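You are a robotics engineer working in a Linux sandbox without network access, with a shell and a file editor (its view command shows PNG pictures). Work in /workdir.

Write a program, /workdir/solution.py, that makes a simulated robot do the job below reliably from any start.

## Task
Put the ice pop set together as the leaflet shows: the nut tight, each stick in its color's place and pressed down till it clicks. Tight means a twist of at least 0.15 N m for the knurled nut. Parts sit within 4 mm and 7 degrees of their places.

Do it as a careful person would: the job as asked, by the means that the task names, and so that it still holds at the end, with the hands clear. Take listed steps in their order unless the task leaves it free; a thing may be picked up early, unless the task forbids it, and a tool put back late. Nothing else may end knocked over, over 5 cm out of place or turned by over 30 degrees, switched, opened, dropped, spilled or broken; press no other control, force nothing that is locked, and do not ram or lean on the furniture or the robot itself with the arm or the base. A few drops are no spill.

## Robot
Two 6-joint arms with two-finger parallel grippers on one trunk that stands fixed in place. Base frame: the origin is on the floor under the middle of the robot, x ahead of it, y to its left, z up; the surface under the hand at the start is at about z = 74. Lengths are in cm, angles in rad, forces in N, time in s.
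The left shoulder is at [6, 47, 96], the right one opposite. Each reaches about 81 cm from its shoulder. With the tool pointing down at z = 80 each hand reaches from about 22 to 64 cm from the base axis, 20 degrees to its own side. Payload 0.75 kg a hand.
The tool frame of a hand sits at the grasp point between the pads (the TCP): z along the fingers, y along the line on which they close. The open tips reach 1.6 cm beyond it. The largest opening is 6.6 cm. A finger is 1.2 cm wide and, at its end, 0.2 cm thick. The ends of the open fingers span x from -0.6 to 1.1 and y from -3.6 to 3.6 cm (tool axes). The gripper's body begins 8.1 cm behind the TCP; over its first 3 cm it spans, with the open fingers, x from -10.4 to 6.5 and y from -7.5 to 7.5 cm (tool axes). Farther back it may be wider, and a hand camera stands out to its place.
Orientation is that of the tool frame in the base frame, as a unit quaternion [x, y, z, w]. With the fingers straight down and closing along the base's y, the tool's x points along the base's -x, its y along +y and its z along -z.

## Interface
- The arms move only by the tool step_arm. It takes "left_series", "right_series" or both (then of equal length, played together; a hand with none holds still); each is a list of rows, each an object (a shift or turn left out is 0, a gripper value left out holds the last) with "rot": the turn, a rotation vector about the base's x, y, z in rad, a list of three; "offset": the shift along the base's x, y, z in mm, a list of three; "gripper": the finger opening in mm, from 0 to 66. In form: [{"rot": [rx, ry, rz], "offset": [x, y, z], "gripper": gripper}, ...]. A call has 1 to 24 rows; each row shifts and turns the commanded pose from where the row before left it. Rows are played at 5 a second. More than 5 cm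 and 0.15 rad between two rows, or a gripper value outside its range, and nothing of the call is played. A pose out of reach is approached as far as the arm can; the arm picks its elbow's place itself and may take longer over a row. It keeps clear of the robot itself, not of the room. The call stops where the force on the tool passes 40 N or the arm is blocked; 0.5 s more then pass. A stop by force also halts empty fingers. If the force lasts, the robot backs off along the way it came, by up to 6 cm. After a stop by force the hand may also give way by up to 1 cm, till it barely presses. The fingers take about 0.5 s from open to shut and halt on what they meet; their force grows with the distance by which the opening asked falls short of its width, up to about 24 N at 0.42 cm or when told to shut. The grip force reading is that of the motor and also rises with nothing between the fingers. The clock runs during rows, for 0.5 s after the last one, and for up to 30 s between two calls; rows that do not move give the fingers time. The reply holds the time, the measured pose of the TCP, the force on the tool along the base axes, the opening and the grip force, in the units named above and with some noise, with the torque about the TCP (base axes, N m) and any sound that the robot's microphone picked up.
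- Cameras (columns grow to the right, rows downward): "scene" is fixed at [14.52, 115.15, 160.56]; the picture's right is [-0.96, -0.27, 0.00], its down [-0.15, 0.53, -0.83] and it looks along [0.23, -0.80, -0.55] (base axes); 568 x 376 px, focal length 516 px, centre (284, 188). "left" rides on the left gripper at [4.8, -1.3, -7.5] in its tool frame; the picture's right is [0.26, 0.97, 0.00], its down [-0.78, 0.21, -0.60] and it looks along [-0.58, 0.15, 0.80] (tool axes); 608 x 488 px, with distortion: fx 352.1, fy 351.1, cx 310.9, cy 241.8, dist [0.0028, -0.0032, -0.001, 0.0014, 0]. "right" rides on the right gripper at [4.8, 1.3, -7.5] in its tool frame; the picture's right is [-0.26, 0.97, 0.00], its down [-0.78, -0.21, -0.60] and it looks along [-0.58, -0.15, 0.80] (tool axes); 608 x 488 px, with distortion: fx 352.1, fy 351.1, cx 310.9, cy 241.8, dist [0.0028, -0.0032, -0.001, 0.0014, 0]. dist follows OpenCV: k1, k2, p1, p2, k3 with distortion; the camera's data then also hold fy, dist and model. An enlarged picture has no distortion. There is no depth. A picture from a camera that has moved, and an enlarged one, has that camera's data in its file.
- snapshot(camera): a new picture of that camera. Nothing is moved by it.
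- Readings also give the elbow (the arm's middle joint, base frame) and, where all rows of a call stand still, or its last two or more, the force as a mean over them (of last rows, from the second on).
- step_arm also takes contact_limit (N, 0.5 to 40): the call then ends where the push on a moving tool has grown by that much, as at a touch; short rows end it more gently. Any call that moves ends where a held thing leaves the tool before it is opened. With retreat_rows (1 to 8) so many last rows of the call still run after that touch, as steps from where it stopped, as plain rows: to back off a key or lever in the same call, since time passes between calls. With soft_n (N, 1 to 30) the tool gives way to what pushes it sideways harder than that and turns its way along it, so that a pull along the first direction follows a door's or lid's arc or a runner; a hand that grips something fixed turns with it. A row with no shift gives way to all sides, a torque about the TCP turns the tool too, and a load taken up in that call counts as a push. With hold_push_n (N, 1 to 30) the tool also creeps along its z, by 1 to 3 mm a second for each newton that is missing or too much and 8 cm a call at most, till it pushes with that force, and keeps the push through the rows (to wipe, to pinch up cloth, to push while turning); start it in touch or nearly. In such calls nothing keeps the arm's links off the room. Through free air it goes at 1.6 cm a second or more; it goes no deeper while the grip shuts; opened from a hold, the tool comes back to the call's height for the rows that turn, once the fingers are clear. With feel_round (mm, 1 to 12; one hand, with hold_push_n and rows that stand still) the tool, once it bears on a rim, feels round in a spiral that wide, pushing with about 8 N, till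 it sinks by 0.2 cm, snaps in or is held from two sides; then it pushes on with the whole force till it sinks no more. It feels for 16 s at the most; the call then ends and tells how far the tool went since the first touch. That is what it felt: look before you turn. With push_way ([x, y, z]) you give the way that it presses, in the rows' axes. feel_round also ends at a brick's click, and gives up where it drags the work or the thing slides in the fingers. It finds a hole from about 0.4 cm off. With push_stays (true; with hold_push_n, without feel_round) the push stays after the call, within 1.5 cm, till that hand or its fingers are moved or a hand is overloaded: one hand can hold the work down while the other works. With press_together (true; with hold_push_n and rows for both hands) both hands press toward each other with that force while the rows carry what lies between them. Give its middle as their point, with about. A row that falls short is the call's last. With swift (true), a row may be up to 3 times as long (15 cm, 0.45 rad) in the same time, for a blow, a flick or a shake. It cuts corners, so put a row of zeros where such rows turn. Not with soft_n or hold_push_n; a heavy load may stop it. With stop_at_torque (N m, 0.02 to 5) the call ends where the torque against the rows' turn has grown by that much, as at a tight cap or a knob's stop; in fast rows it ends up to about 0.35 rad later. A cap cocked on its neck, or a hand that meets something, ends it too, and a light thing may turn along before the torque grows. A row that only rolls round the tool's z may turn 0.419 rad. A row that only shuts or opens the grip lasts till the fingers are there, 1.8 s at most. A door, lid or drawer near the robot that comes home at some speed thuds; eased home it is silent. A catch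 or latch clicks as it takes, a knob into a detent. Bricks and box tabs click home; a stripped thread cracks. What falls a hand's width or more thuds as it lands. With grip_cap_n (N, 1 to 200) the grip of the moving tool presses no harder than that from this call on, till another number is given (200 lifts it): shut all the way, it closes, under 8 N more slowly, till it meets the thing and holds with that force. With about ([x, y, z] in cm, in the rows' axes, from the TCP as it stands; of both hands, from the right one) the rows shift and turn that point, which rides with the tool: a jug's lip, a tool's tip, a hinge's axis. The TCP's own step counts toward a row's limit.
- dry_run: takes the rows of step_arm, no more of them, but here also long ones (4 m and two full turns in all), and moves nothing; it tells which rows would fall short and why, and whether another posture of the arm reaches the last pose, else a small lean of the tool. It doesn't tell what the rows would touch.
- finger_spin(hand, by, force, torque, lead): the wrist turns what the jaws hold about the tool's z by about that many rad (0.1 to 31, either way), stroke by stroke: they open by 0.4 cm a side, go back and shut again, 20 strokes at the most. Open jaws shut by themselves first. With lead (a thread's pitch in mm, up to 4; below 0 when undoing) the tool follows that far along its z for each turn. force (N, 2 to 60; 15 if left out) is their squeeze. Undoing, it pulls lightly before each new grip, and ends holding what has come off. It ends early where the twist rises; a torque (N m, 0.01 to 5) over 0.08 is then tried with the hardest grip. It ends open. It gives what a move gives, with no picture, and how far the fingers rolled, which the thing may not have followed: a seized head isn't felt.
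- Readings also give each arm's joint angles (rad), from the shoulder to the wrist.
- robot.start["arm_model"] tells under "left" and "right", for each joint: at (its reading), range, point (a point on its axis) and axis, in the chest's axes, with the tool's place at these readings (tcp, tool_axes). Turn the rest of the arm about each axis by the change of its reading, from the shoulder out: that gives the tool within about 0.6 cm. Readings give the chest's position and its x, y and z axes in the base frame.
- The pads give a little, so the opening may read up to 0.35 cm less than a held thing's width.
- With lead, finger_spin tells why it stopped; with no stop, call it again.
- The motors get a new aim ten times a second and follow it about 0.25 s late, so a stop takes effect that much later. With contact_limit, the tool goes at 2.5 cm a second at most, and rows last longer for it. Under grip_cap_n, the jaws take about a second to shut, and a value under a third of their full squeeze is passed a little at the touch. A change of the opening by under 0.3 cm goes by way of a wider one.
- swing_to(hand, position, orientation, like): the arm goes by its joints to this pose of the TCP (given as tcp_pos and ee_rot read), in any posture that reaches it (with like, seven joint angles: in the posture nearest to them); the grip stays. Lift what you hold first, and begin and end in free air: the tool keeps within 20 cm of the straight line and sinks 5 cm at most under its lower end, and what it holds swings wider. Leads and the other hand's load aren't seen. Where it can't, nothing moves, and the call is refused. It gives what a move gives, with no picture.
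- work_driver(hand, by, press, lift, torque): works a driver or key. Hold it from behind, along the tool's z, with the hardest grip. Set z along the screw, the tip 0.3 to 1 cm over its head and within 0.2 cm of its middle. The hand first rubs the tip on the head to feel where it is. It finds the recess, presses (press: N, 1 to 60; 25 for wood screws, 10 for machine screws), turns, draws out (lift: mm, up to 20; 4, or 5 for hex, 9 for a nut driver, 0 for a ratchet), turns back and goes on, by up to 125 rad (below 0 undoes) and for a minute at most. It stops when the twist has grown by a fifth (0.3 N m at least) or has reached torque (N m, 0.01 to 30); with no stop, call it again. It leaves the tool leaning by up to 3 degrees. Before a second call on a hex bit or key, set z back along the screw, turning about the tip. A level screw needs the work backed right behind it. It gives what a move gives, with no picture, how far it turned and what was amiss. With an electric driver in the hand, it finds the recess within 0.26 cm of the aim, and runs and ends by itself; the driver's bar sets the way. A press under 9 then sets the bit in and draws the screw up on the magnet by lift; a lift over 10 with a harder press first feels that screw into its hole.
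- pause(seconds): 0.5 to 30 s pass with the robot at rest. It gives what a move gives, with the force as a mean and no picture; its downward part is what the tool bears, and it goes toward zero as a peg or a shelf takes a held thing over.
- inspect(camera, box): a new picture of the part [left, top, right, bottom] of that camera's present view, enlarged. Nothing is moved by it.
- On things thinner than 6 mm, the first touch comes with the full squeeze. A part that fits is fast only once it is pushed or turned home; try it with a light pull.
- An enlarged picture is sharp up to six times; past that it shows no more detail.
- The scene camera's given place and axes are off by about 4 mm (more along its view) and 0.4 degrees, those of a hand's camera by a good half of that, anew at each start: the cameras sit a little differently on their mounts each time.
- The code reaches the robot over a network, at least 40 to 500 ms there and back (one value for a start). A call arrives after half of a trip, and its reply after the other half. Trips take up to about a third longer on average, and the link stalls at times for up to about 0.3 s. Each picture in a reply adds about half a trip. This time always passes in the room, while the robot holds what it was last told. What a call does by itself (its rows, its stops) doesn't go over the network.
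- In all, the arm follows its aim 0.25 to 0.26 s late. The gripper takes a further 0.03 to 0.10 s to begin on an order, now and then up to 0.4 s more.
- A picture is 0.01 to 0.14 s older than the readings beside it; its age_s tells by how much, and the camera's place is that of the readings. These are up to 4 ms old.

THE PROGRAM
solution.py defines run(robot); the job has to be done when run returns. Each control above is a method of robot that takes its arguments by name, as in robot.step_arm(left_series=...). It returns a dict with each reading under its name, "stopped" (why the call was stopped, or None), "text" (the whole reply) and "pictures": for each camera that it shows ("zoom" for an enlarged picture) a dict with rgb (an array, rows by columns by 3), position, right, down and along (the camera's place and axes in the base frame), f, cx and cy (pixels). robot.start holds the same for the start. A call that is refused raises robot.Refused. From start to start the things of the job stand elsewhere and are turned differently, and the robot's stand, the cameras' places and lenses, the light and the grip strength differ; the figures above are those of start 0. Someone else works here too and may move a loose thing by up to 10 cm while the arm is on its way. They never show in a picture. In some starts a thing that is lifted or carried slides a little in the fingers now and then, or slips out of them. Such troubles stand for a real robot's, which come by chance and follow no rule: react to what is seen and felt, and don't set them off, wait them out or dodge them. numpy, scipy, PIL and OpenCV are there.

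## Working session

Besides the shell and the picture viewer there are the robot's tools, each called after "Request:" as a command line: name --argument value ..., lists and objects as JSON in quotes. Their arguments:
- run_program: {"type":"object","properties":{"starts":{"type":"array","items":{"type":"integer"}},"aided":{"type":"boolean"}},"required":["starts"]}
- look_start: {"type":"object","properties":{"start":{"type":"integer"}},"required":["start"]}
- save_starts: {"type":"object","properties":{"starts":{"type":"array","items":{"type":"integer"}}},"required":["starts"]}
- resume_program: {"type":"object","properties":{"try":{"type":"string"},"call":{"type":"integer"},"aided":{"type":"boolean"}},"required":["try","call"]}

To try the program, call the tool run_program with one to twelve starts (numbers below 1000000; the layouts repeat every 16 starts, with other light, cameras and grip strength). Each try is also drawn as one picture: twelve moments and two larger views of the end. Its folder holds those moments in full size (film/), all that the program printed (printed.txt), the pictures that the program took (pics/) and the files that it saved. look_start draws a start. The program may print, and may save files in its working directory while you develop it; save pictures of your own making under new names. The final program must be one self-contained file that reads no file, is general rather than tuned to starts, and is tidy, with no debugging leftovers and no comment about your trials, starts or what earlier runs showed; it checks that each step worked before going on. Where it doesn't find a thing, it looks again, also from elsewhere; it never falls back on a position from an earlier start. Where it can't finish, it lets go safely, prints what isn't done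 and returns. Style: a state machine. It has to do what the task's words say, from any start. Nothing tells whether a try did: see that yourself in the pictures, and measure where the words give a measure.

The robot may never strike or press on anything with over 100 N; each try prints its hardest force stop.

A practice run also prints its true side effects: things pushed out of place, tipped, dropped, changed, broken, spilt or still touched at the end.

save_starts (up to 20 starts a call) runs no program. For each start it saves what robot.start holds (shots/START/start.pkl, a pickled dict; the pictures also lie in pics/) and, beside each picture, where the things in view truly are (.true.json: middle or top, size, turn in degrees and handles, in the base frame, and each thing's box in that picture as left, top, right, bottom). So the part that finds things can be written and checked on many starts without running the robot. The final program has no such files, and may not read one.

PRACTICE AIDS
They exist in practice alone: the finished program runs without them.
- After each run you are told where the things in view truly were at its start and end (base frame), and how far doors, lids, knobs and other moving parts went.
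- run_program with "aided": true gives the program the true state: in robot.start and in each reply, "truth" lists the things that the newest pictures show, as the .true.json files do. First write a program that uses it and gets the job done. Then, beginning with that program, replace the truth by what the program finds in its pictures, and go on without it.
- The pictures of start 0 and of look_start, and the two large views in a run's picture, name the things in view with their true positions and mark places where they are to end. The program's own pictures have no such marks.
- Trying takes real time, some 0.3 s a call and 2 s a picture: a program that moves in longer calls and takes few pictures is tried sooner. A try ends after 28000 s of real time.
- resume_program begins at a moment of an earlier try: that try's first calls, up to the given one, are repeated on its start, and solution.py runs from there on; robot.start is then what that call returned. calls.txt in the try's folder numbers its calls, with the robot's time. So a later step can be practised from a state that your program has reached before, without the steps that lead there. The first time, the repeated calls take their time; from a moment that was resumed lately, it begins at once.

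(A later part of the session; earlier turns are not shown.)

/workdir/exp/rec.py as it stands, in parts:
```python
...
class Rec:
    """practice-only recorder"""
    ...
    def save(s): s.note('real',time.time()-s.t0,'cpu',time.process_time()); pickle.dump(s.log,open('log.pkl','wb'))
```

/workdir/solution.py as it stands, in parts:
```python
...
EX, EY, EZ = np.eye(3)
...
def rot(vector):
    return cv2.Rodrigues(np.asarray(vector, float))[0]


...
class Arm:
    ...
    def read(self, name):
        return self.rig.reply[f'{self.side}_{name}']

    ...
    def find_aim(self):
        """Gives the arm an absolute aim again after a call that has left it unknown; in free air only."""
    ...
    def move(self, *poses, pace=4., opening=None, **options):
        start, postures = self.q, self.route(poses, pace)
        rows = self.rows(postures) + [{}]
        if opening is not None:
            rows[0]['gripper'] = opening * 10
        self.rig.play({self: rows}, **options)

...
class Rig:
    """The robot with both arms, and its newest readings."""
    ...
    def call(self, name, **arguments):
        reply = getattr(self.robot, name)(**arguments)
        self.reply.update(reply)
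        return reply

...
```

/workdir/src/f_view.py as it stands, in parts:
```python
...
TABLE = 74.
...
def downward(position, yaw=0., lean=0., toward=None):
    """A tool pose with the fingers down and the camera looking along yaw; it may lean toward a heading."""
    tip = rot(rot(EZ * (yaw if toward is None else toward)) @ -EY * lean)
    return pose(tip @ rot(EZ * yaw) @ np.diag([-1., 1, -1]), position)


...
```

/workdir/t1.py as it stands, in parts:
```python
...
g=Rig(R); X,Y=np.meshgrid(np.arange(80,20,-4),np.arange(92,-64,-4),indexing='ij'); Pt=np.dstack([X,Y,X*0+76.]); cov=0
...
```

```bash
cd /workdir; cat src/d_kin.py src/e_arm.py src/f_view.py; cat exp/rec.py ld.py t1.py
```

```text
# ---------------------------------------------------------------- kinematics

JOINTS = [0, 1, 3, 4, 5, 6]


def from_quaternion(q):
    q = unit(q)
    return rot(unit(q[:3]) * 2 * np.arctan2(norm(q[:3]), q[3]))


class Linkage:
    """One arm's geometry. Joint angles count as on the right arm; the left arm's readings are mirrored."""

    def __init__(self, start, side):
        model = start['arm_model'][side]
        self.signs = np.ones(6) if side == 'right' else np.array([-1., 1, 1, -1, 1, -1])
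        shoulder, elbow, wrist = np.array(model['point'])[[1, 3, 5]]
        self.shoulder = shoulder + start['chest position']
        self.upper, self.fore = norm(elbow - shoulder), norm(wrist - elbow)
        self.hand = norm(model['tcp'] - wrist)
        ahead = rot(EZ * self.signs[0] * model['at'][0])[:, 0]
        self.crook = np.arctan2((elbow - shoulder) @ ahead, (elbow - shoulder)[2]) - model['at'][1]
        self.low, self.high = np.array(model['range'])[JOINTS].T

    def chain(self, q):
        """The tool's pose, the joints' axes and a point on each axis."""
        base = rot(EZ * q[0])
        elbow = self.shoulder + base @ rot(EY * (q[1] + self.crook)) @ EZ * self.upper
        fore = base @ rot(EY * (q[1] + q[2]))
        wrist = elbow + fore[:, 2] * self.fore
        rolled = fore @ rot(EZ * q[3])
        tool = rolled @ rot(EY * q[4]) @ rot(EZ * q[5])
        axes = np.array([EZ, base[:, 1], base[:, 1], fore[:, 2], rolled[:, 1], tool[:, 2]])
        points = np.array([self.shoulder, self.shoulder, elbow, wrist, wrist, wrist])
        return pose(tool, wrist + tool[:, 2] * self.hand), axes, points

    def forward(self, q):
        return self.chain(q)[0]

    def inverse(self, T):
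        """Joint angles with the elbow up and the wrist bent down; None when the pose is too far."""
        reach = T[:3, 3] - T[:3, 2] * self.hand - self.shoulder
        cosine = (reach @ reach - self.upper ** 2 - self.fore ** 2) / (2 * self.upper * self.fore)
        if abs(cosine) > 1:
            return None
        bend = np.arccos(cosine)
        lean = (np.arctan2(norm(reach[:2]), reach[2])
                - np.arctan2(self.fore * np.sin(bend), self.upper + self.fore * cosine))
        waist = heading(reach)
        W = (rot(EZ * waist) @ rot(EY * (lean + bend))).T @ T[:3, :3]
        return np.array([waist, lean - self.crook, bend + self.crook, np.arctan2(W[1, 2], W[0, 2]),
                         np.arccos(np.clip(W[2, 2], -1, 1)), np.arctan2(W[2, 1], -W[2, 0])])

    def slack(self, q):
        """How far the posture is from a joint's end, from a stretched elbow and from a straight wrist."""
        if q is None:
            return -1.
        return min((q - self.low).min() - .08, (self.high - q).min() - .08,
                   q[2] - self.crook - .33, q[4] - .25, 2.3 - abs(q[3]))


# ---------------------------------------------------------------- moving the arms

FRICTION_BAND = np.array([2.5, 16., 6.5, 2.5, 3.5, 3.]) / 1000
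WIDEST = 6.6


class Trouble(Exception):
    """A step did not work; the state machine decides what to do about it."""


class Arm:
    """Moves one arm in true poses: it allows for the joints' offsets, their sag and their friction."""

    def __init__(self, rig, side):
        self.rig, self.side = rig, side
        self.link = Linkage(rig.reply, side)
        self.camera = Camera()
        self.held, self.in_hand = None, None
        self.way = np.zeros(6)
        self.bias = np.zeros(6)
        self.band = FRICTION_BAND.copy()
        self.aim = self.link.forward(self.motors - self.sag(self.motors))
        self.aim_known = False

    def read(self, name):
        return self.rig.reply[f'{self.side}_{name}']

    @property
    def motors(self):
        return np.array(self.read('joint angles'))[JOINTS] * self.link.signs

    @property
    def q(self):
        return self.motors + self.camera.errors[:6]

    @property
    def tool(self):
        return self.link.forward(self.q)

    @property
    def opening(self):
        return self.read('gripper_width')

    def sag(self, q):
        T, axes, points = self.link.chain(q)

        def lever(joint, start, end):
            return axes[joint] @ np.cross(end - start, -EZ)

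        upper, fore = lever(1, points[1], points[2]), lever(1, points[2], points[3])
        hand = [lever(j, points[3], T[:3, 3]) for j in range(6)]
        return np.array([0, .7 * upper + .33 * fore + .15 * hand[1], .22 * fore,
                         .36 * hand[3], .36 * hand[4], 0]) / 1000

    def solve(self, T):
        q = self.link.inverse(T)
        if self.link.slack(q) < -.075:
            raise Trouble(f'the {self.side} arm cannot reach that pose')
        return q

    def reaches(self, *poses):
        return all(self.link.slack(self.link.inverse(T)) > 0 for T in poses)

    def path(self, start, goal, pace):
        """Postures from one to another, eased at both ends, with the TCP on a straight line where it can be."""
        A, B = self.link.forward(start), self.link.forward(goal)

        def at(t):
            q = start + (goal - start) * t
            straight = self.link.inverse(pose(self.link.forward(q)[:3, :3], A[:3, 3] * (1 - t) + B[:3, 3] * t))
            return q, straight

        probes = [at(t) for t in np.linspace(0, 1, 9)]
        line = all(self.link.slack(s) > -.079 and np.abs(s - q).max() < .7 for q, s in probes)
        steps = np.array([delta(self.link.forward(a[int(line)]), self.link.forward(b[int(line)]))
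                          for a, b in zip(probes, probes[1:])])
        size = 8 * max(norm(steps[:, 3:], axis=1).max() / pace, norm(steps[:, :3], axis=1).max() / .135)
        speeds = np.ones(int(size) + 1) if size < 1.5 else np.r_[.4, np.ones(int(size) + 1), .4]
        return [at(t)[int(line)] for t in np.cumsum(speeds) / speeds.sum()]

    def rows(self, postures):
        """The rows that lead through these true postures."""
        rows, before = [], self.q
        for q in postures:
            self.way = np.where(np.abs(q - before) > .0012, np.sign(q - before), self.way)
            before = np.where(np.abs(q - before) > .0012, q, before)
            rows += self.rows_to(q - self.camera.errors[:6] - self.sag(q) + self.way * self.band + self.bias)
        return rows

    def rows_to(self, command):
        aim = self.link.forward(command)
        step = delta(self.aim, aim)
        self.aim = aim
        count = int(max(norm(step[:3]) / .149, norm(step[3:]) / 4.95)) + 1
        return [{'rot': (step[:3] / count).tolist(), 'offset': (step[3:] * 10 / count).tolist()}
                for _ in range(count)]

    def find_aim(self):
        """Gives the arm an absolute aim again after a call that has left it unknown; in free air only."""
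        aim = self.link.forward(self.motors - self.sag(self.motors))
        v = rotvec(aim)
        self.rig.call('swing_to', hand=self.side, position=aim[:3, 3].tolist(),
                      orientation=np.r_[unit(v) * np.sin(norm(v) / 2), np.cos(norm(v) / 2)].tolist(),
                      like=list(self.read('joint angles')))
        self.aim, self.aim_known, self.way, self.bias = aim, True, np.zeros(6), np.zeros(6)

    def route(self, poses, pace):
        postures = [self.q]
        for T in poses:
            postures += self.path(postures[-1], self.solve(T), pace)
        return postures[1:]

    def move(self, *poses, pace=4., opening=None, **options):
        start, postures = self.q, self.route(poses, pace)
        rows = self.rows(postures) + [{}]
        if opening is not None:
            rows[0]['gripper'] = opening * 10
        self.rig.play({self: rows}, **options)

    def settle(self, goal, point=(0, 0, 0), tolerance=.08, tries=4):
        """Trims the pose in free air till a point of the tool is in place; the stiff shoulder rests if it can."""
        target = apply(goal, point)
        for attempt in range(tries + 1):
            T, axes, pivots = self.link.chain(self.q)
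            spot = apply(T, point)
            error = np.r_[delta(T, goal)[:3], target - spot]
            if attempt == tries or (norm(error[3:] * [1, 1, .6]) < tolerance and norm(error[:3]) < 1.5 * DEG):
                return error
            jacobian = np.c_[axes, np.cross(axes, spot - pivots)].T
            weight = np.array([3., 3, 3, 1, 1, 1])
            step = np.linalg.lstsq(jacobian * weight[:, None] * [1, 0, 1, 1, 1, 1], error * weight, rcond=None)[0]
            if norm((jacobian @ step - error)[:3]) > 1. * DEG:
                step = np.linalg.lstsq(jacobian, error, rcond=None)[0]
            way = np.where(np.abs(step) > .001, np.sign(step), self.way)
            command = self.link.inverse(self.aim) + step + .8 * (way - self.way) * self.band
            self.bias = command - (self.motors + step - self.sag(self.q) + way * self.band)
            self.way = way
            self.rig.play({self: self.rows_to(command) + [{}]})

    def grip(self, opening, **options):
        self.rig.play({self: [{'gripper': opening * 10}]}, **options)
        return self.opening


class Rig:
    """The robot with both arms, and its newest readings."""

    def __init__(self, robot):
        self.robot, self.reply = robot, dict(robot.start)
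        self.left, self.right = Arm(self, 'left'), Arm(self, 'right')
        self.arms = (self.left, self.right)

    def call(self, name, **arguments):
        reply = getattr(self.robot, name)(**arguments)
        self.reply.update(reply)
        return reply

    def play(self, rows, **options):
        count = max(map(len, rows.values()))
        for first in range(0, count, 24):
            series = {f'{arm.side}_series': (r + [{}] * (count - len(r)))[first:first + 24] for arm, r in rows.items()}
            reply = self.call('step_arm', **series, **options)
            if reply['stopped']:
                raise Trouble(reply['stopped'])


# ---------------------------------------------------------------- cameras

TABLE = 74.
FINGER = [[[(.5, 0., 1.6), (.5, .22, 1.6), (-.5, .22, 1.6), (-.5, 0., 1.6)],
           [(2.4, 1.08, -8.), (2.4, 4.6, -8.), (-3.7, 4.6, -8.), (-3.7, 1.08, -8.)]],
          [[(1.6, .65, -3.9), (2.55, .75, -4.7), (3., .9, -5.9), (2.9, 1., -7.2), (1.6, 1., -7.2)],
           [(1.6, 3.4, -3.9), (2.55, 3.7, -4.7), (3., 4.2, -5.9), (2.9, 4.6, -7.2), (1.6, 4.6, -7.2)]]]
HUES = {'pink': (.93, .42), 'purple': (.8, 1.05), 'blue': (-.65, .75)}  # log(R/G), log(B/G) against gray


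def finger_solids(opening):
    return [(np.array(solid) + [0, opening / 2, 0]) * [1, side, 1] for solid in FINGER for side in (1, -1)]


def downward(position, yaw=0., lean=0., toward=None):
    """A tool pose with the fingers down and the camera looking along yaw; it may lean toward a heading."""
    tip = rot(rot(EZ * (yaw if toward is None else toward)) @ -EY * lean)
    return pose(tip @ rot(EZ * yaw) @ np.diag([-1., 1, -1]), position)


class View:
    """A picture without distortion; its pose follows the newest calibration of its camera."""

    def __init__(self, picture, camera, arm=None):
        self.camera, self.arm = camera, arm
        self.f, self.centre = picture['f'], np.array([picture['cx'], picture['cy']])
        rgb = np.ascontiguousarray(picture['rgb'], np.uint8)
        if 'dist' in picture:
            lens, ideal = ([[self.f, 0, self.centre[0]], [0, fy, self.centre[1]], [0, 0, 1]]
                           for fy in (picture.get('fy', self.f), self.f))
            rgb = cv2.undistort(rgb, np.array(lens), np.array(picture['dist'], float), None, np.array(ideal))
        self.rgb, self.size = rgb, np.array(rgb.shape[1::-1])
        self.smooth = cv2.GaussianBlur(rgb.astype(np.float32), (0, 0), .8)
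        u, _, vt = np.linalg.svd(np.array([picture['right'], picture['down'], picture['along']]).T)
        self.given = pose(u @ vt, picture['position'])
        self.clear = np.zeros(rgb.shape[:2], np.uint8)
        self.clear[3:-3, 3:-3] = 1
        self.cache = {}
        if arm is not None:
            self.motors, self.opening = arm.motors, arm.opening
            self.mount = inv(arm.link.forward(self.motors)) @ self.given
            self.mask_fingers()

    def pose_for(self, errors):
        if self.arm is None:
            return moved(self.given, errors[6:])
        return self.arm.link.forward(self.motors + errors[:6]) @ moved(self.mount, errors[6:])

    @property
    def pose(self):
        return self.pose_for(self.camera.errors)

    @property
    def tool(self):
        return self.arm.link.forward(self.motors + self.camera.errors[:6])

    def mask_fingers(self):
        covered = np.zeros_like(self.clear)
        for solid in finger_solids(self.opening):
            corners = apply(inv(moved(self.mount, self.camera.errors[6:])), solid.reshape(-1, 3))
            cv2.fillConvexPoly(covered, cv2.convexHull(self.pixels(corners).astype(np.int32)), 1)
        self.clear[3:-3, 3:-3] = 1 - cv2.dilate(covered, np.ones((11, 11)))[3:-3, 3:-3]

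    def pixels(self, local):
        return local[..., :2] / np.maximum(local[..., 2:], .2) * self.f + self.centre

    def project(self, points):
        return self.pixels(apply(inv(self.pose), points))

    def rays(self, pixels):
        """Unit rays in the camera's own axes."""
        rays = np.c_[(np.reshape(pixels, (-1, 2)) - self.centre) / self.f, np.ones(np.size(pixels) // 2)]
        return rays / norm(rays, axis=1, keepdims=True)

    def on_level(self, pixels, z):
        C = self.pose
        rays = self.rays(pixels) @ C[:3, :3].T
        return C[:3, 3] + rays * (z - C[2, 3]) / np.minimum(rays[:, 2:], -1e-3)

    @staticmethod
    def sample(image, pixels, how=cv2.INTER_LINEAR):
        grid = np.clip(pixels, -1e4, 1e4).astype(np.float32)
        values = cv2.remap(image, grid.reshape(len(grid), -1, 2), None, how)
        return values.reshape(pixels.shape[:-1] + image.shape[2:])

    def sees(self, pixels):
        return self.sample(self.clear, pixels, cv2.INTER_NEAREST) > 0 if len(pixels) else np.zeros(0, bool)

    def chroma(self):
        log = np.log(self.smooth + 4)
        return log[..., [0, 2]] - log[..., [1]] - self.camera.gray.astype(np.float32)


class Camera:
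    """What is learned about a camera: six joint offsets, its turn and shift on the mount, and its gray."""

    def __init__(self):
        self.errors, self.gray = np.zeros(12), np.zeros(2)


def survey_poses(arm):
    """Tool poses from which a hand sees its half of the table, from many sides."""
    s = 1 if arm.side == 'left' else -1
    spots = [(32, 8, .3), (44, 8, -1.3), (54, 12, -2.5), (60, 30, -2.2), (62, 48, -2.6), (48, 46, -1.2),
             (30, 50, -.3), (28, 28, .2), (46, 22, .7)]
    spots += [(48, 52, 1.9), (34, 68, .7), (52, 78, 2.5)] if s > 0 else [(56, 26, 1.6), (38, 36, 1.4), (40, 50, -.6)]
    return [downward((x, s * y, TABLE + 28), s * yaw, -.22) for x, y, yaw in spots]


import pickle, time, re, zlib
class Rec:
    """practice-only recorder"""
    def __init__(s,robot):
        s._r=robot; s.start=robot.start; s.Refused=robot.Refused; s.log=[('start',{},s.pack(robot.start))]; s.f=open('trace.txt','w'); s.t0=time.time()
    def pack(s,r):
        r=dict(r); r['pictures']={c:{**p,'rgb':cv2.imencode('.png',p['rgb'])[1]} for c,p in r.get('pictures',{}).items()}; return r
    def note(s,*a):
        with np.printoptions(precision=2,suppress=True,linewidth=200): print(f'[{len(s.log)-1}]',*[('%.2f'%x if isinstance(x,float) else x) for x in a],file=s.f,flush=True)
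    def __getattr__(s,n):
        def f(**k):
            try: r=getattr(s._r,n)(**k)
            except s.Refused as e: s.note(n,'REFUSED',e); raise
            s.log.append((n,k,s.pack(r)))
            ex=[l for l in r['text'].split('\n') if not re.match(r'clock|(left|right)_(tcp|ee|ft|mom|grip|fing|joint|elb|mean)|chest|taken|(left|right) joints allow|[\d.]+ times',l)]
            if ex: s.note(n,'>>',' | '.join(ex))
            return r
        return f
    def save(s): s.note('real',time.time()-s.t0,'cpu',time.process_time()); pickle.dump(s.log,open('log.pkl','wb'))
import pickle,cv2,numpy as np,glob
np.set_printoptions(precision=2,suppress=True,linewidth=170)
def load(run):
    L=pickle.load(open(f'runs/{run}/log.pkl','rb'))
    return L
def img(run,i,c): return cv2.imread(f'runs/{run}/pics/{i:03d}_{c}.png')
def sheet(ims,n,path,sc=1.0):
    ims=list(ims); h=max(i.shape[0] for i in ims); w=max(i.shape[1] for i in ims)
    ims=[cv2.copyMakeBorder(i,0,h-i.shape[0],0,w-i.shape[1],0) for i in ims]
    while len(ims)%n: ims.append(ims[0]*0)
    S=np.vstack([np.hstack(ims[k:k+n]) for k in range(0,len(ims),n)])
    cv2.imwrite(path,cv2.resize(S,None,fx=sc,fy=sc,interpolation=cv2.INTER_AREA if sc<1 else cv2.INTER_CUBIC))
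def pic(r,c=None):
    p=r['pictures']; p=dict(p[c] if c else next(iter(p.values()))); p['rgb']=cv2.imdecode(p['rgb'],1); return p
def bgr(r,c=None): return pic(r,c)['rgb'][:,:,::-1].copy()
from ld import *
exec(''.join(open(f).read() for f in sorted(glob.glob('src/*.py'))))
class R: start=pickle.load(open('shots/0/start.pkl','rb'))
g=Rig(R); X,Y=np.meshgrid(np.arange(80,20,-4),np.arange(92,-64,-4),indexing='ij'); Pt=np.dstack([X,Y,X*0+76.]); cov=0
for a in g.arms:
    v=View(R.start['pictures'][a.side],a.camera,a)
    for T in survey_poses(a):
        q=a.link.inverse(T); print(a.side,T[:3,3],q,'%.2f'%a.link.slack(q)) if a.link.slack(q)<.05 else 0
        if q is not None: v.motors=q; cov=cov+v.sees(v.project(Pt))
print('\n'.join(''.join('%2d'%c for c in r) for r in cov))
```

```bash
cd /workdir; cat measure.py | head -150; cat lst.py; python lst.py 0; ls shots/0 shots/0/pics; ls exp; cat exp/e*.py | tail -60
```

```text
from ld import *
exec(open('src/a_geo.py').read()+open('src/b_shape.py').read())
P=dict(
 stand=dict(r=1.4,t=.7,px=8.2,pr=.75,ph=7.4,nr=.35,nh=8.3,sr=.3),
 frame=dict(r=1.4,t=.5,sx=6.2,sy=3.3,sa=2.4,sb=1.4,sr=.9,hx=8.2,hr=.42,cr=.42,tx=10.8,ta=.3,tb=1.6),
 mold=dict(ba=2.0,bb=1.05,br=.7,na=2.3,nb=1.3,nr=.8,f0=6.2,f1=6.6,fr=1.1,ia=2.05,ib=1.05,ir=.6),
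 stick=dict(cr=1.0,ct=.4,top=4.0,ha=1.1,hb=.6,hr=.8,pa=2.0,pb=1.,pr=.6,pd=.5,ba=.5,bb=.15),
 nut=dict(r=1.2),
 )
def build(k,p):
    class N: pass
    q=N(); q.__dict__.update(p)
    if k=='stand':
        s=[slab(11.5,6.2,q.r,0,q.t)]+[[disc(q.pr,q.t+.6,x),disc(q.pr,q.ph,x)] for x in(-q.px,0,q.px)]+[[disc(q.nr,q.ph,x),disc(q.nr,q.nh-.25,x),disc(q.nr*.45,q.nh,x)] for x in(-q.px,q.px)]+[[disc(q.sr,q.ph),disc(q.sr,8.55),disc(q.sr*.6,8.7)]]
        return Shape(s),4.35
    if k=='frame':
        s=[slab(11.2,5.8,q.r,0,q.t)]+[slab(q.ta,q.tb,.1,q.t,2.5,x) for x in(-q.tx,q.tx)]
        o=[(0,ring(q.sa,q.sb,q.sr,q.t,x,y),1) for x in(-q.sx,0,q.sx) for y in(-q.sy,q.sy)]+[(0,disc(r,q.t,x,n=12),1) for x,r in((-q.hx,q.hr),(0,q.cr),(q.hx,q.hr))]
        return Shape(s,o),1.25
    if k=='mold':
        return Shape([[ring(q.ba,q.bb,q.br,0),ring(q.na,q.nb,q.nr,q.f0)],slab(2.65,1.65,q.fr,q.f0,q.f1),slab(q.na,q.nb,q.nr,q.f1,8.8)],[(2,ring(q.ia,q.ib,q.ir,8.8),0)]),4.4
    if k=='stick':
        return Shape([slab(2.6,1.6,q.cr,0,q.ct),tongue(q.ha,q.hb,q.hr,q.ct,q.top),slab(q.pa,q.pb,q.pr,-q.pd,0),tongue(q.ba,q.bb,q.ba*.9,-q.pd,q.top-9.6)]),q.top-4.8
    if k=='nut': return Shape([[disc(q.r,0),disc(q.r,1.7)]]),.85
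def camT(p):
    R=np.array([p['right'],p['down'],p['along']]).T; u,_,vt=np.linalg.svd(R); return pose(u@vt,p['position'])
def pr(p,c): return c[:,:2]/c[:,2:]*p['f']+[p['cx'],p['cy']]
def draw(im,p,S,T,sc=1,col=(0,255,0)):
    i,_=S.seen_edges(inv(T)[:3,3],True)
    for u in pr(p,apply(T,S.point[i])): cv2.circle(im,tuple(np.round(((u+.5)*sc-.5)*8).astype(int)),6,col,-1,cv2.LINE_AA,3)
    return im
def match(p,S,T,R):
    i,_=S.seen_edges(inv(T)[:3,3],True); c=apply(T,S.point[i]); u=pr(p,c); d=pr(p,c+.01*S.tangent[i]@T[:3,:3].T)-u; d/=norm(d,axis=1)[:,None]; n=d[:,::-1]*[1,-1]
    s=np.arange(-R-2,R+3); g=(u[:,None]+s[None,:,None]*n[:,None]).astype(np.float32)
    v=cv2.remap(p['im'],g[...,0],g[...,1],cv2.INTER_LINEAR,borderMode=cv2.BORDER_REPLICATE); G=norm(v[:,2:]-v[:,:-2],axis=2)
    m=G[:,1:-1]; pk=(m>=G[:,2:])&(m>G[:,:-2]); sc=np.where(pk,np.sqrt(m)*np.exp(-.5*(s[2:-2]/(R*.7))**2),0); j=sc.argmax(1); a=np.arange(len(j))
    o=s[2:-2][j]+.5*(G[a,j]-G[a,j+2])/(G[a,j]-2*G[a,j+1]+G[a,j+2]-1e-6); ok=(m[a,j]>8)&pk[a,j]&(u>2).all(1)&(u<np.array(p['im'].shape[1::-1])-3).all(1)
    return c[ok],n[ok],o[ok],i[ok]
def jac(p,c,n,o):
    g=np.c_[n,-(n*c[:,:2]).sum(1)/c[:,2]]*(p['f']/c[:,2:]); return np.c_[np.cross(c-o,g),g],g
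def fitall(k,views,Rs,free=True,wz=30,wr=30):
    par=P[k]; names=list(par)
    for it,R in enumerate(Rs):
        S,_=build(k,par); D=[]
        fr=free and R<=8
        if fr:
            for nme in names:
                for e in(1e-4,-1e-4):
                    S2,_=build(k,{**par,nme:par[nme]+e})
                    if S2.point.shape==S.point.shape: D.append((S2.point-S.point)/e); break
                else: D.append(S.point*0)
        N=6*len(views)+len(D); H=np.eye(N)*1e-3; b=np.zeros(N); rs=[]
        for vi,v in enumerate(views):
            c,n,o,i=match(v['p'],S,v['T'],R); J6,g=jac(v['p'],c,n,v['T'][:3,3]); J=np.zeros((len(o),N)); J[:,6*vi:6*vi+6]=J6
            for j,d in enumerate(D): J[:,6*len(views)+j]=(g*(d[i]@v['T'][:3,:3].T)).sum(1)
            w=1/(1+(o/(R*.3))**2); H+=J.T@(J*w[:,None]); b+=J.T@(w*o); rs.append(np.median(abs(o)))
            W=np.zeros((6,6)); W[:3,:3]=np.eye(3)*wr**2*R*R; ray=unit(v['T0'][:3,3]); W[3:,3:]=np.outer(ray,ray)*wz**2
            H[6*vi:6*vi+6,6*vi:6*vi+6]+=W; b[6*vi:6*vi+6]+=W@delta(v['T'],v['T0'])
        H[6*len(views):,6*len(views):]+=np.eye(len(D))*300
        x=np.linalg.solve(H,b)
        for vi,v in enumerate(views): v['T']=moved(v['T'],x[6*vi:6*vi+6])
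        for j in range(len(D)): par[names[j]]+=x[6*len(views)+j]
    print(k,{a:round(float(b),2) for a,b in par.items()},np.array(rs))
    return [draw(v['p']['rgb'][:,:,::-1].copy(),v['p'],S,v['T']) for v in views]
if __name__=='__main__':
    L=load('005_start9'); ims=[]
    for k,ids in(('stand',[3]),('frame',[4]),('mold',[6,7,9,10]),('nut',[11]),('stick',[12,13,15,16,17])):
        V=[]
        for i in ids:
            e=L[i][2]; t=e['thing']; p=e['pictures']['zoom']; p['im']=cv2.GaussianBlur(p['rgb'].astype(np.float32),(0,0),.8)
            S,h=build(k,P[k]); C=camT(p)
            if k=='stick':
                best=None
                hsv=cv2.cvtColor(p['rgb'],cv2.COLOR_RGB2HSV); m=(hsv[...,0]>95)&(hsv[...,1]>70)
                for dy in(0,90,180,270):
                    T=inv(C)@pose(rot(EZ*(t['yaw']+dy)*DEG)@rot(EY*t['tilt']*DEG),t['centre'])@shift(z=-h); T[:3,3]+=off
                    r=np.zeros(m.shape,np.uint8)
                    for c in S.corners: cv2.fillConvexPoly(r,cv2.convexHull(pr(p,apply(T,c)).astype(np.int32)),1)
                    s=(r&m).sum()/r.sum()
                    if best is None or s>best[0]: best=(s,dy,T)
                T=best[2]; print(best[:2])
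            else: T=inv(C)@level(*t['centre'],t['yaw']*DEG)@shift(z=-h)
            V.append(dict(p=p,T=T,T0=T.copy()))
        ims+=fitall(k,V,[30,30,25,20,20,15,15,10,10,8,8,8,6,6,6,5,4,4,3,3,3,3,3])
        off=V[0]['T'][:3,3]-V[0]['T0'][:3,3]; print(off)
    sheet(ims,3,'v/a.png')
import json,sys
for i in map(int,sys.argv[1:]):
    T={}
    for c in ['scene','left','right']:
        for t in json.load(open(f'shots/{i}/pics/000_{c}.true.json'))['things']:
            T[(t['name'],tuple(t['centre']))]=t
    s=f'start {i}: '
    for k in sorted(T):
        t=T[k]; n=t['name'].replace('ice pop ','').replace(' pop stick','').replace('stick drying ','S').replace('mold drying ','M').replace('knurled ','').replace('slotted ','')
        s+=f"{n}({t['centre'][0]:.0f},{t['centre'][1]:.0f},{t['centre'][2]:.1f} y{t.get('yaw',999):.0f}"+(f" t{t['tilt']}" if t.get('tilt') else '')+') '
    print(s)
start 0: blue(66,-38,76.8 y-129 t115) blue(71,-29,76.8 y-60 t115) mold(38,23,78.4 y29) mold(38,36,78.4 y-153) mold(40,11,78.4 y-59) mold(41,-2,78.4 y83) mold(46,46,78.4 y-64) mold(58,45,78.4 y-137) stand(53,4,78.3 y-94) nut(38,-18,74.8 y76) pink(36,-24,75.8 y-159 t105) pink(38,-13,76.8 y-122 t115) purple(38,-36,76.8 y-90 t115) purple(69,-8,76.2 y130 t68) frame(61,29,77.2 y-90) Sboard(53,-29,77.2 y-88) 
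shots/0:
pics
start.pkl

shots/0/pics:
000_left.json
000_left.png
000_left.true.json
000_right.json
000_right.png
000_right.true.json
000_scene.json
000_scene.png
000_scene.true.json
base0.py
e1.py
e2.py
e3.py
e4.py
e5.py
rec.py
            s=max(20,np.linalg.norm(t['size'])*.42*p['f']/z)
            try: g.call('inspect',camera='scene',box=[int(u-s*1.5),int(v-s),int(u+s*1.5),int(v+s)]); g.log[-1][2]['thing']=t
            except robot.Refused as e: print(e)
    finally: g.save()
import pickle
def run(robot):
    K={h:Linkage(robot.start,h) for h in('left','right')}; rng=np.random.default_rng(1); log=[]
    qc={h:np.array(robot.start[h+'_joint angles'])[JOINTS]*K[h].signs for h in K}
    def go(goal,still=1,tag='',**kw):
        n=int(max(np.abs(goal[h]-qc[h]).sum()/.12 for h in goal))+1; rows={}
        for h in goal:
            Ts=[K[h].forward(qc[h]+(goal[h]-qc[h])*i/n) for i in range(n+1)]
            rows[h]=[dict(rot=list(map(float,d[:3])),offset=list(map(float,d[3:]*10))) for d in map(delta,Ts,Ts[1:])]+[{}]*still; qc[h]=goal[h].copy()
        for i in range(0,n+still,24): r=robot.step_arm(**{h+'_series':x[i:i+24] for h,x in rows.items()},**kw)
        log.append((tag,{h:qc[h].copy() for h in qc},r)); return r
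    log.append(('start',dict(qc),{k:v for k,v in robot.start.items() if k!='pictures'}))
    try:
        for i in range(36):
            G={}
            for h,s in(('left',1),('right',-1)):
                while 1:
                    d=rng.uniform(25,66); az=-s*rng.uniform(-.3,0.5)
                    T=pose(rot(rot(EZ*rng.uniform(-3,3))@EY*rng.uniform(0,.8))@rot(EZ*(az+rng.uniform(-1,1)))@np.diag([-1.,1,-1]),[6+d*np.cos(az),s*47+d*np.sin(az),rng.uniform(92,100)])
                    q=K[h].inverse(T)
                    if K[h].slack(q)>0: G[h]=q; break
            go(G,tag='big'); go(G,0,tag='hold')
        G={h:K[h].inverse(pose(np.diag([-1.,1,-1]),[48,s*40,92])) for h,s in(('left',1),('right',-1))}; go(G,tag='big')
        for sg in [1]*10+[-1]*14+[1]*10: go({h:qc[h]+sg*.003 for h in K},0,tag='small')
    finally: pickle.dump(log,open('log.pkl','wb'))
DOWN=np.diag([-1.,1,-1])
def dn(p,az=0,tilt=0): return pose(rot(EZ*az)@rot(-EY*tilt)@DOWN,p)
def run(robot):
    R=Rec(robot); g=Rig(R); L=g.left; rng=np.random.default_rng(0)
    def rep(t,T): d=delta(T,L.tool); R.note(t,d[:3]/DEG,d[3:],L.read('ft_force'),L.opening,g.reply['clock'])
    try:
        T=L.tool; L.find_aim(); rep('swing',T); g.right.find_aim()
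        g.right.move(dn([35,-45,100]))
        for i in range(6):
            T=dn([rng.uniform(38,52),rng.uniform(55,70),90],rng.uniform(-1,1)); L.move(shift(z=4)@T,T); rep('move',T); L.settle(T); rep(' settled',T)
            T=shift(z=-4)@T; L.move(T,pace=1); rep(' down',T)
        c=np.array([57.6,.5,79.]); az=heading(c-L.link.shoulder); T=dn(c,az,.7)
        L.move(dn([45,20,98],az,.5),T@shift(z=-8),opening=5); L.settle(T@shift(z=-8)); g.call('snapshot',camera='left')
        L.move(T,pace=1.5); rep('at',T); g.call('snapshot',camera='left'); g.call('pause',seconds=1); R.note(L.read('mean force'))
        L.grip(0); rep('grip',T); U=shift(-1,1,12)@T; L.move(U,pace=1.5); rep('up',U); g.call('snapshot',camera='left'); R.note(g.call('snapshot',camera='scene')['truth'][0])
        V=dn([47,70,91],az+.7,.7); L.move(V,pace=3); rep('over',V); L.settle(V); rep('over',V); R.note(g.call('snapshot',camera='left')['truth'][0]); g.call('pause',seconds=1); R.note(L.read('mean force'))
        V=shift(z=-12)@V; L.move(V,pace=1); rep('down',V); L.grip(5); L.move(shift(z=8)@V@shift(z=-4)); g.call('snapshot',camera='left')
    finally: R.save()
def run(robot):
    R=Rec(robot); g=Rig(R); L=g.left
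    def rep(t,T): d=delta(T,L.tool); s=[x for x in g.reply['truth'] if x['name']=='ice pop stand']; R.note(t,d[:3]/DEG,d[3:],L.read('ft_force'),(L.link.inverse(L.aim)-L.motors)*1000,[(x['centre'],x['yaw'],x['tilt']) for x in s])
    try:
        L.find_aim(); T=L.tool
        for h in(1,2,3,4,6,8,10,12):
            V=shift(z=h)@T; L.move(V,pace=1); g.call('snapshot',camera='left'); rep(f'{h}',V)
            L.bias[1]+=(L.solve(V)-L.q)[1]
        V=pose(rot(EZ*.5)@V[:3,:3],[47,70,91]); L.move(V,pace=2); g.call('snapshot',camera='left'); rep('over',V); L.bias[1]+=(L.solve(V)-L.q)[1]
        for z in(85,81,79,78.7):
            V[2,3]=z; L.move(V,pace=1); g.call('snapshot',camera='left'); rep(z,V); L.bias[1]+=(L.solve(V)-L.q)[1]
        L.bias[1]=0; L.move(V); L.grip(5); L.move(shift(z=10)@L.tool); g.call('snapshot',camera='left'); rep('end',V)
    finally: R.save()
```

View /workdir/start0/pics/000_scene.png

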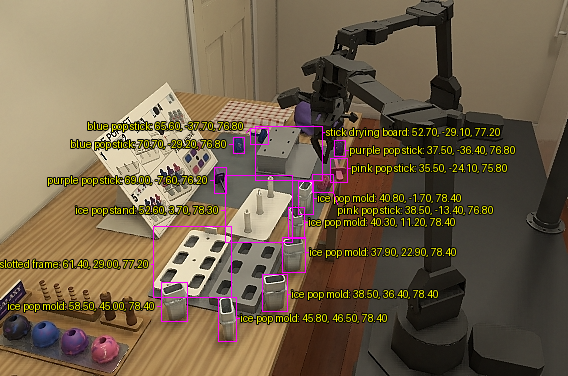

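View /workdir/start0/pics/000_left.png

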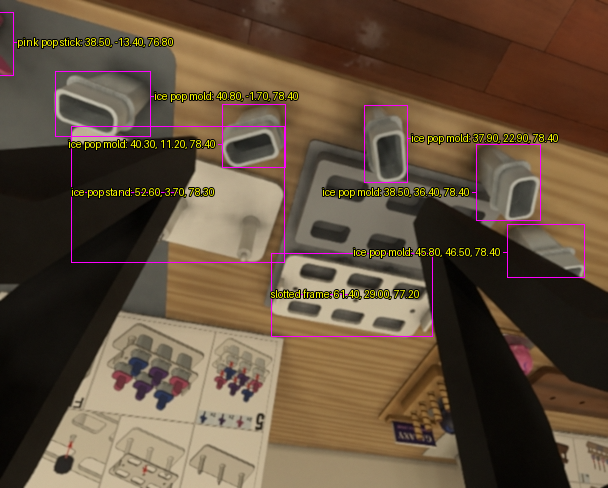

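```bash
cd /workdir; python - <<'E'
s=open('src/f_view.py').read()
i=s.index('def survey_poses')
s=s[:i]+'''def around_shoulder(arm, bearing, distance, height, spin=0., lean=0., sway=0.):
    """A tool pose by its bearing (positive outward) and distance from the arm's shoulder."""
    s = np.sign(arm.link.shoulder[1])
    x, y, _ = arm.link.shoulder + rot(EZ * s * bearing) @ EX * distance
    return downward((x, y, TABLE + height), s * (bearing + spin), lean, s * (bearing + sway))


def survey_poses(arm):
    """Tool poses from which a hand sees its half of the table, from many sides."""
    return [around_shoulder(arm, *spot) for spot in (
        (.55, 32, 28, 0., -.2), (0., 28, 30, .2, -.25), (-.5, 32, 27, .1, -.25, .8), (-1., 42, 29, .7, -.25, .6),
        (-1.08, 50, 26, -.3, -.1), (-.75, 46, 29, -1.2, .3, 1.4), (-.25, 44, 27, -1.5, .3, 1.6),
        (.3, 44, 29, -1.5, .3, 1.5), (.15, 56, 27, -2.6, .45, .4), (-.35, 58, 28, -2.5, .5, .5),
        (-.75, 60, 26, -2.2, .55, .5), (-.95, 60, 27, -1., .5, .3), (-.85, 58, 28, 1.5, .5, -.5),
        (-.95, 58, 26, 2.6, .45, -.3), (-.55, 58, 28, 2.6, .5, -.3), (-.6, 44, 26, 1.6, .3, -1.5),
        (-.05, 46, 29, 1.5, .3, -1.4), (.45, 54, 27, 2.4, .45, -.5))]


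'''
open('src/f_view.py','w').write(s)
E
python t1.py
cat > exp/e6.py <<'E'
def run(robot):
    R=Rec(robot); g=Rig(R)
    try:
        for a in g.arms: a.find_aim(); a.move(around_shoulder(a,.55,32,28,0,-.2))
        g.call('snapshot',camera='scene')
        for a in g.arms:
            for T in survey_poses(a):
                a.move(T,pace=4.8); g.call('snapshot',camera=a.side)
            a.move(around_shoulder(a,-.6,45,28,.2,.2)); g.call('snapshot',camera=a.side)
            a.move(around_shoulder(a,.55,32,28,0,-.2))
    finally: R.save()
E
cat src/*.py exp/rec.py exp/e6.py > solution.py
```

```text
 3 3 2 2 3 3 2 1 2 2 3 4 6 6 710 910 8 7 6 8 8 9 8 8 8 8 810 9 9 6 7 5 4 3 2 2
 4 4 4 5 4 3 2 1 2 2 3 6 7 8 6 910 9101011 9101010 9101010 910 9 6 8 7 6 3 2 2
 4 4 4 5 5 5 4 3 2 2 4 6 6 8 9 8 910111111111210121111 91110 9 8 8 7 6 7 4 3 2
 4 5 6 6 6 6 7 5 4 6 6 8101010 9 8 81110 81011131210 91011 8 8 91011 9 8 6 6 4
 4 4 6 6 6 6 7 6 6 7 710111011 9 9 91012111114161511101311 9 9 9111011 9 7 7 6
 4 4 4 6 6 7 7 6 7 7 912131212121112111413131316131413141212111112121311 9 7 7
 3 3 3 5 7 7 7 7 6 91012131012121212141416171414141616141411121112101311 9 9 6
 2 3 3 4 6 7 7 7 5 9 91111 911111112131616181514151816161312111111 9111110 9 5
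 2 3 4 4 4 7 6 7 6 6101112 91111111214141717161816171714141311111110111110 7 6
 2 4 4 4 4 4 6 7 6 7 91012 9 91111121213151617181716151311121111 9101210 8 8 6
 2 4 4 4 4 4 5 8 8 7 7 81010111210111213131717181716131312101112111010 9 7 7 8
 2 3 4 4 4 4 4 7 7 6 7 7 9111111101211111213171617131211121110111111 9 7 7 6 7
 2 4 4 4 5 4 5 5 6 5 5 7 8 8 9 91010 9111013151615131011 91010 9 9 8 8 7 5 5 6
 2 3 4 4 4 4 5 5 5 4 6 6 7 7 7 9 9 9 9 9 91113121412 9 9 9 9 910 7 7 8 5 6 4 5
 3 3 3 4 4 5 5 5 4 4 4 4 3 4 3 5 7 8 9 8 8 810 910 8 8 8 9 8 7 5 5 4 4 4 4 4 4
```

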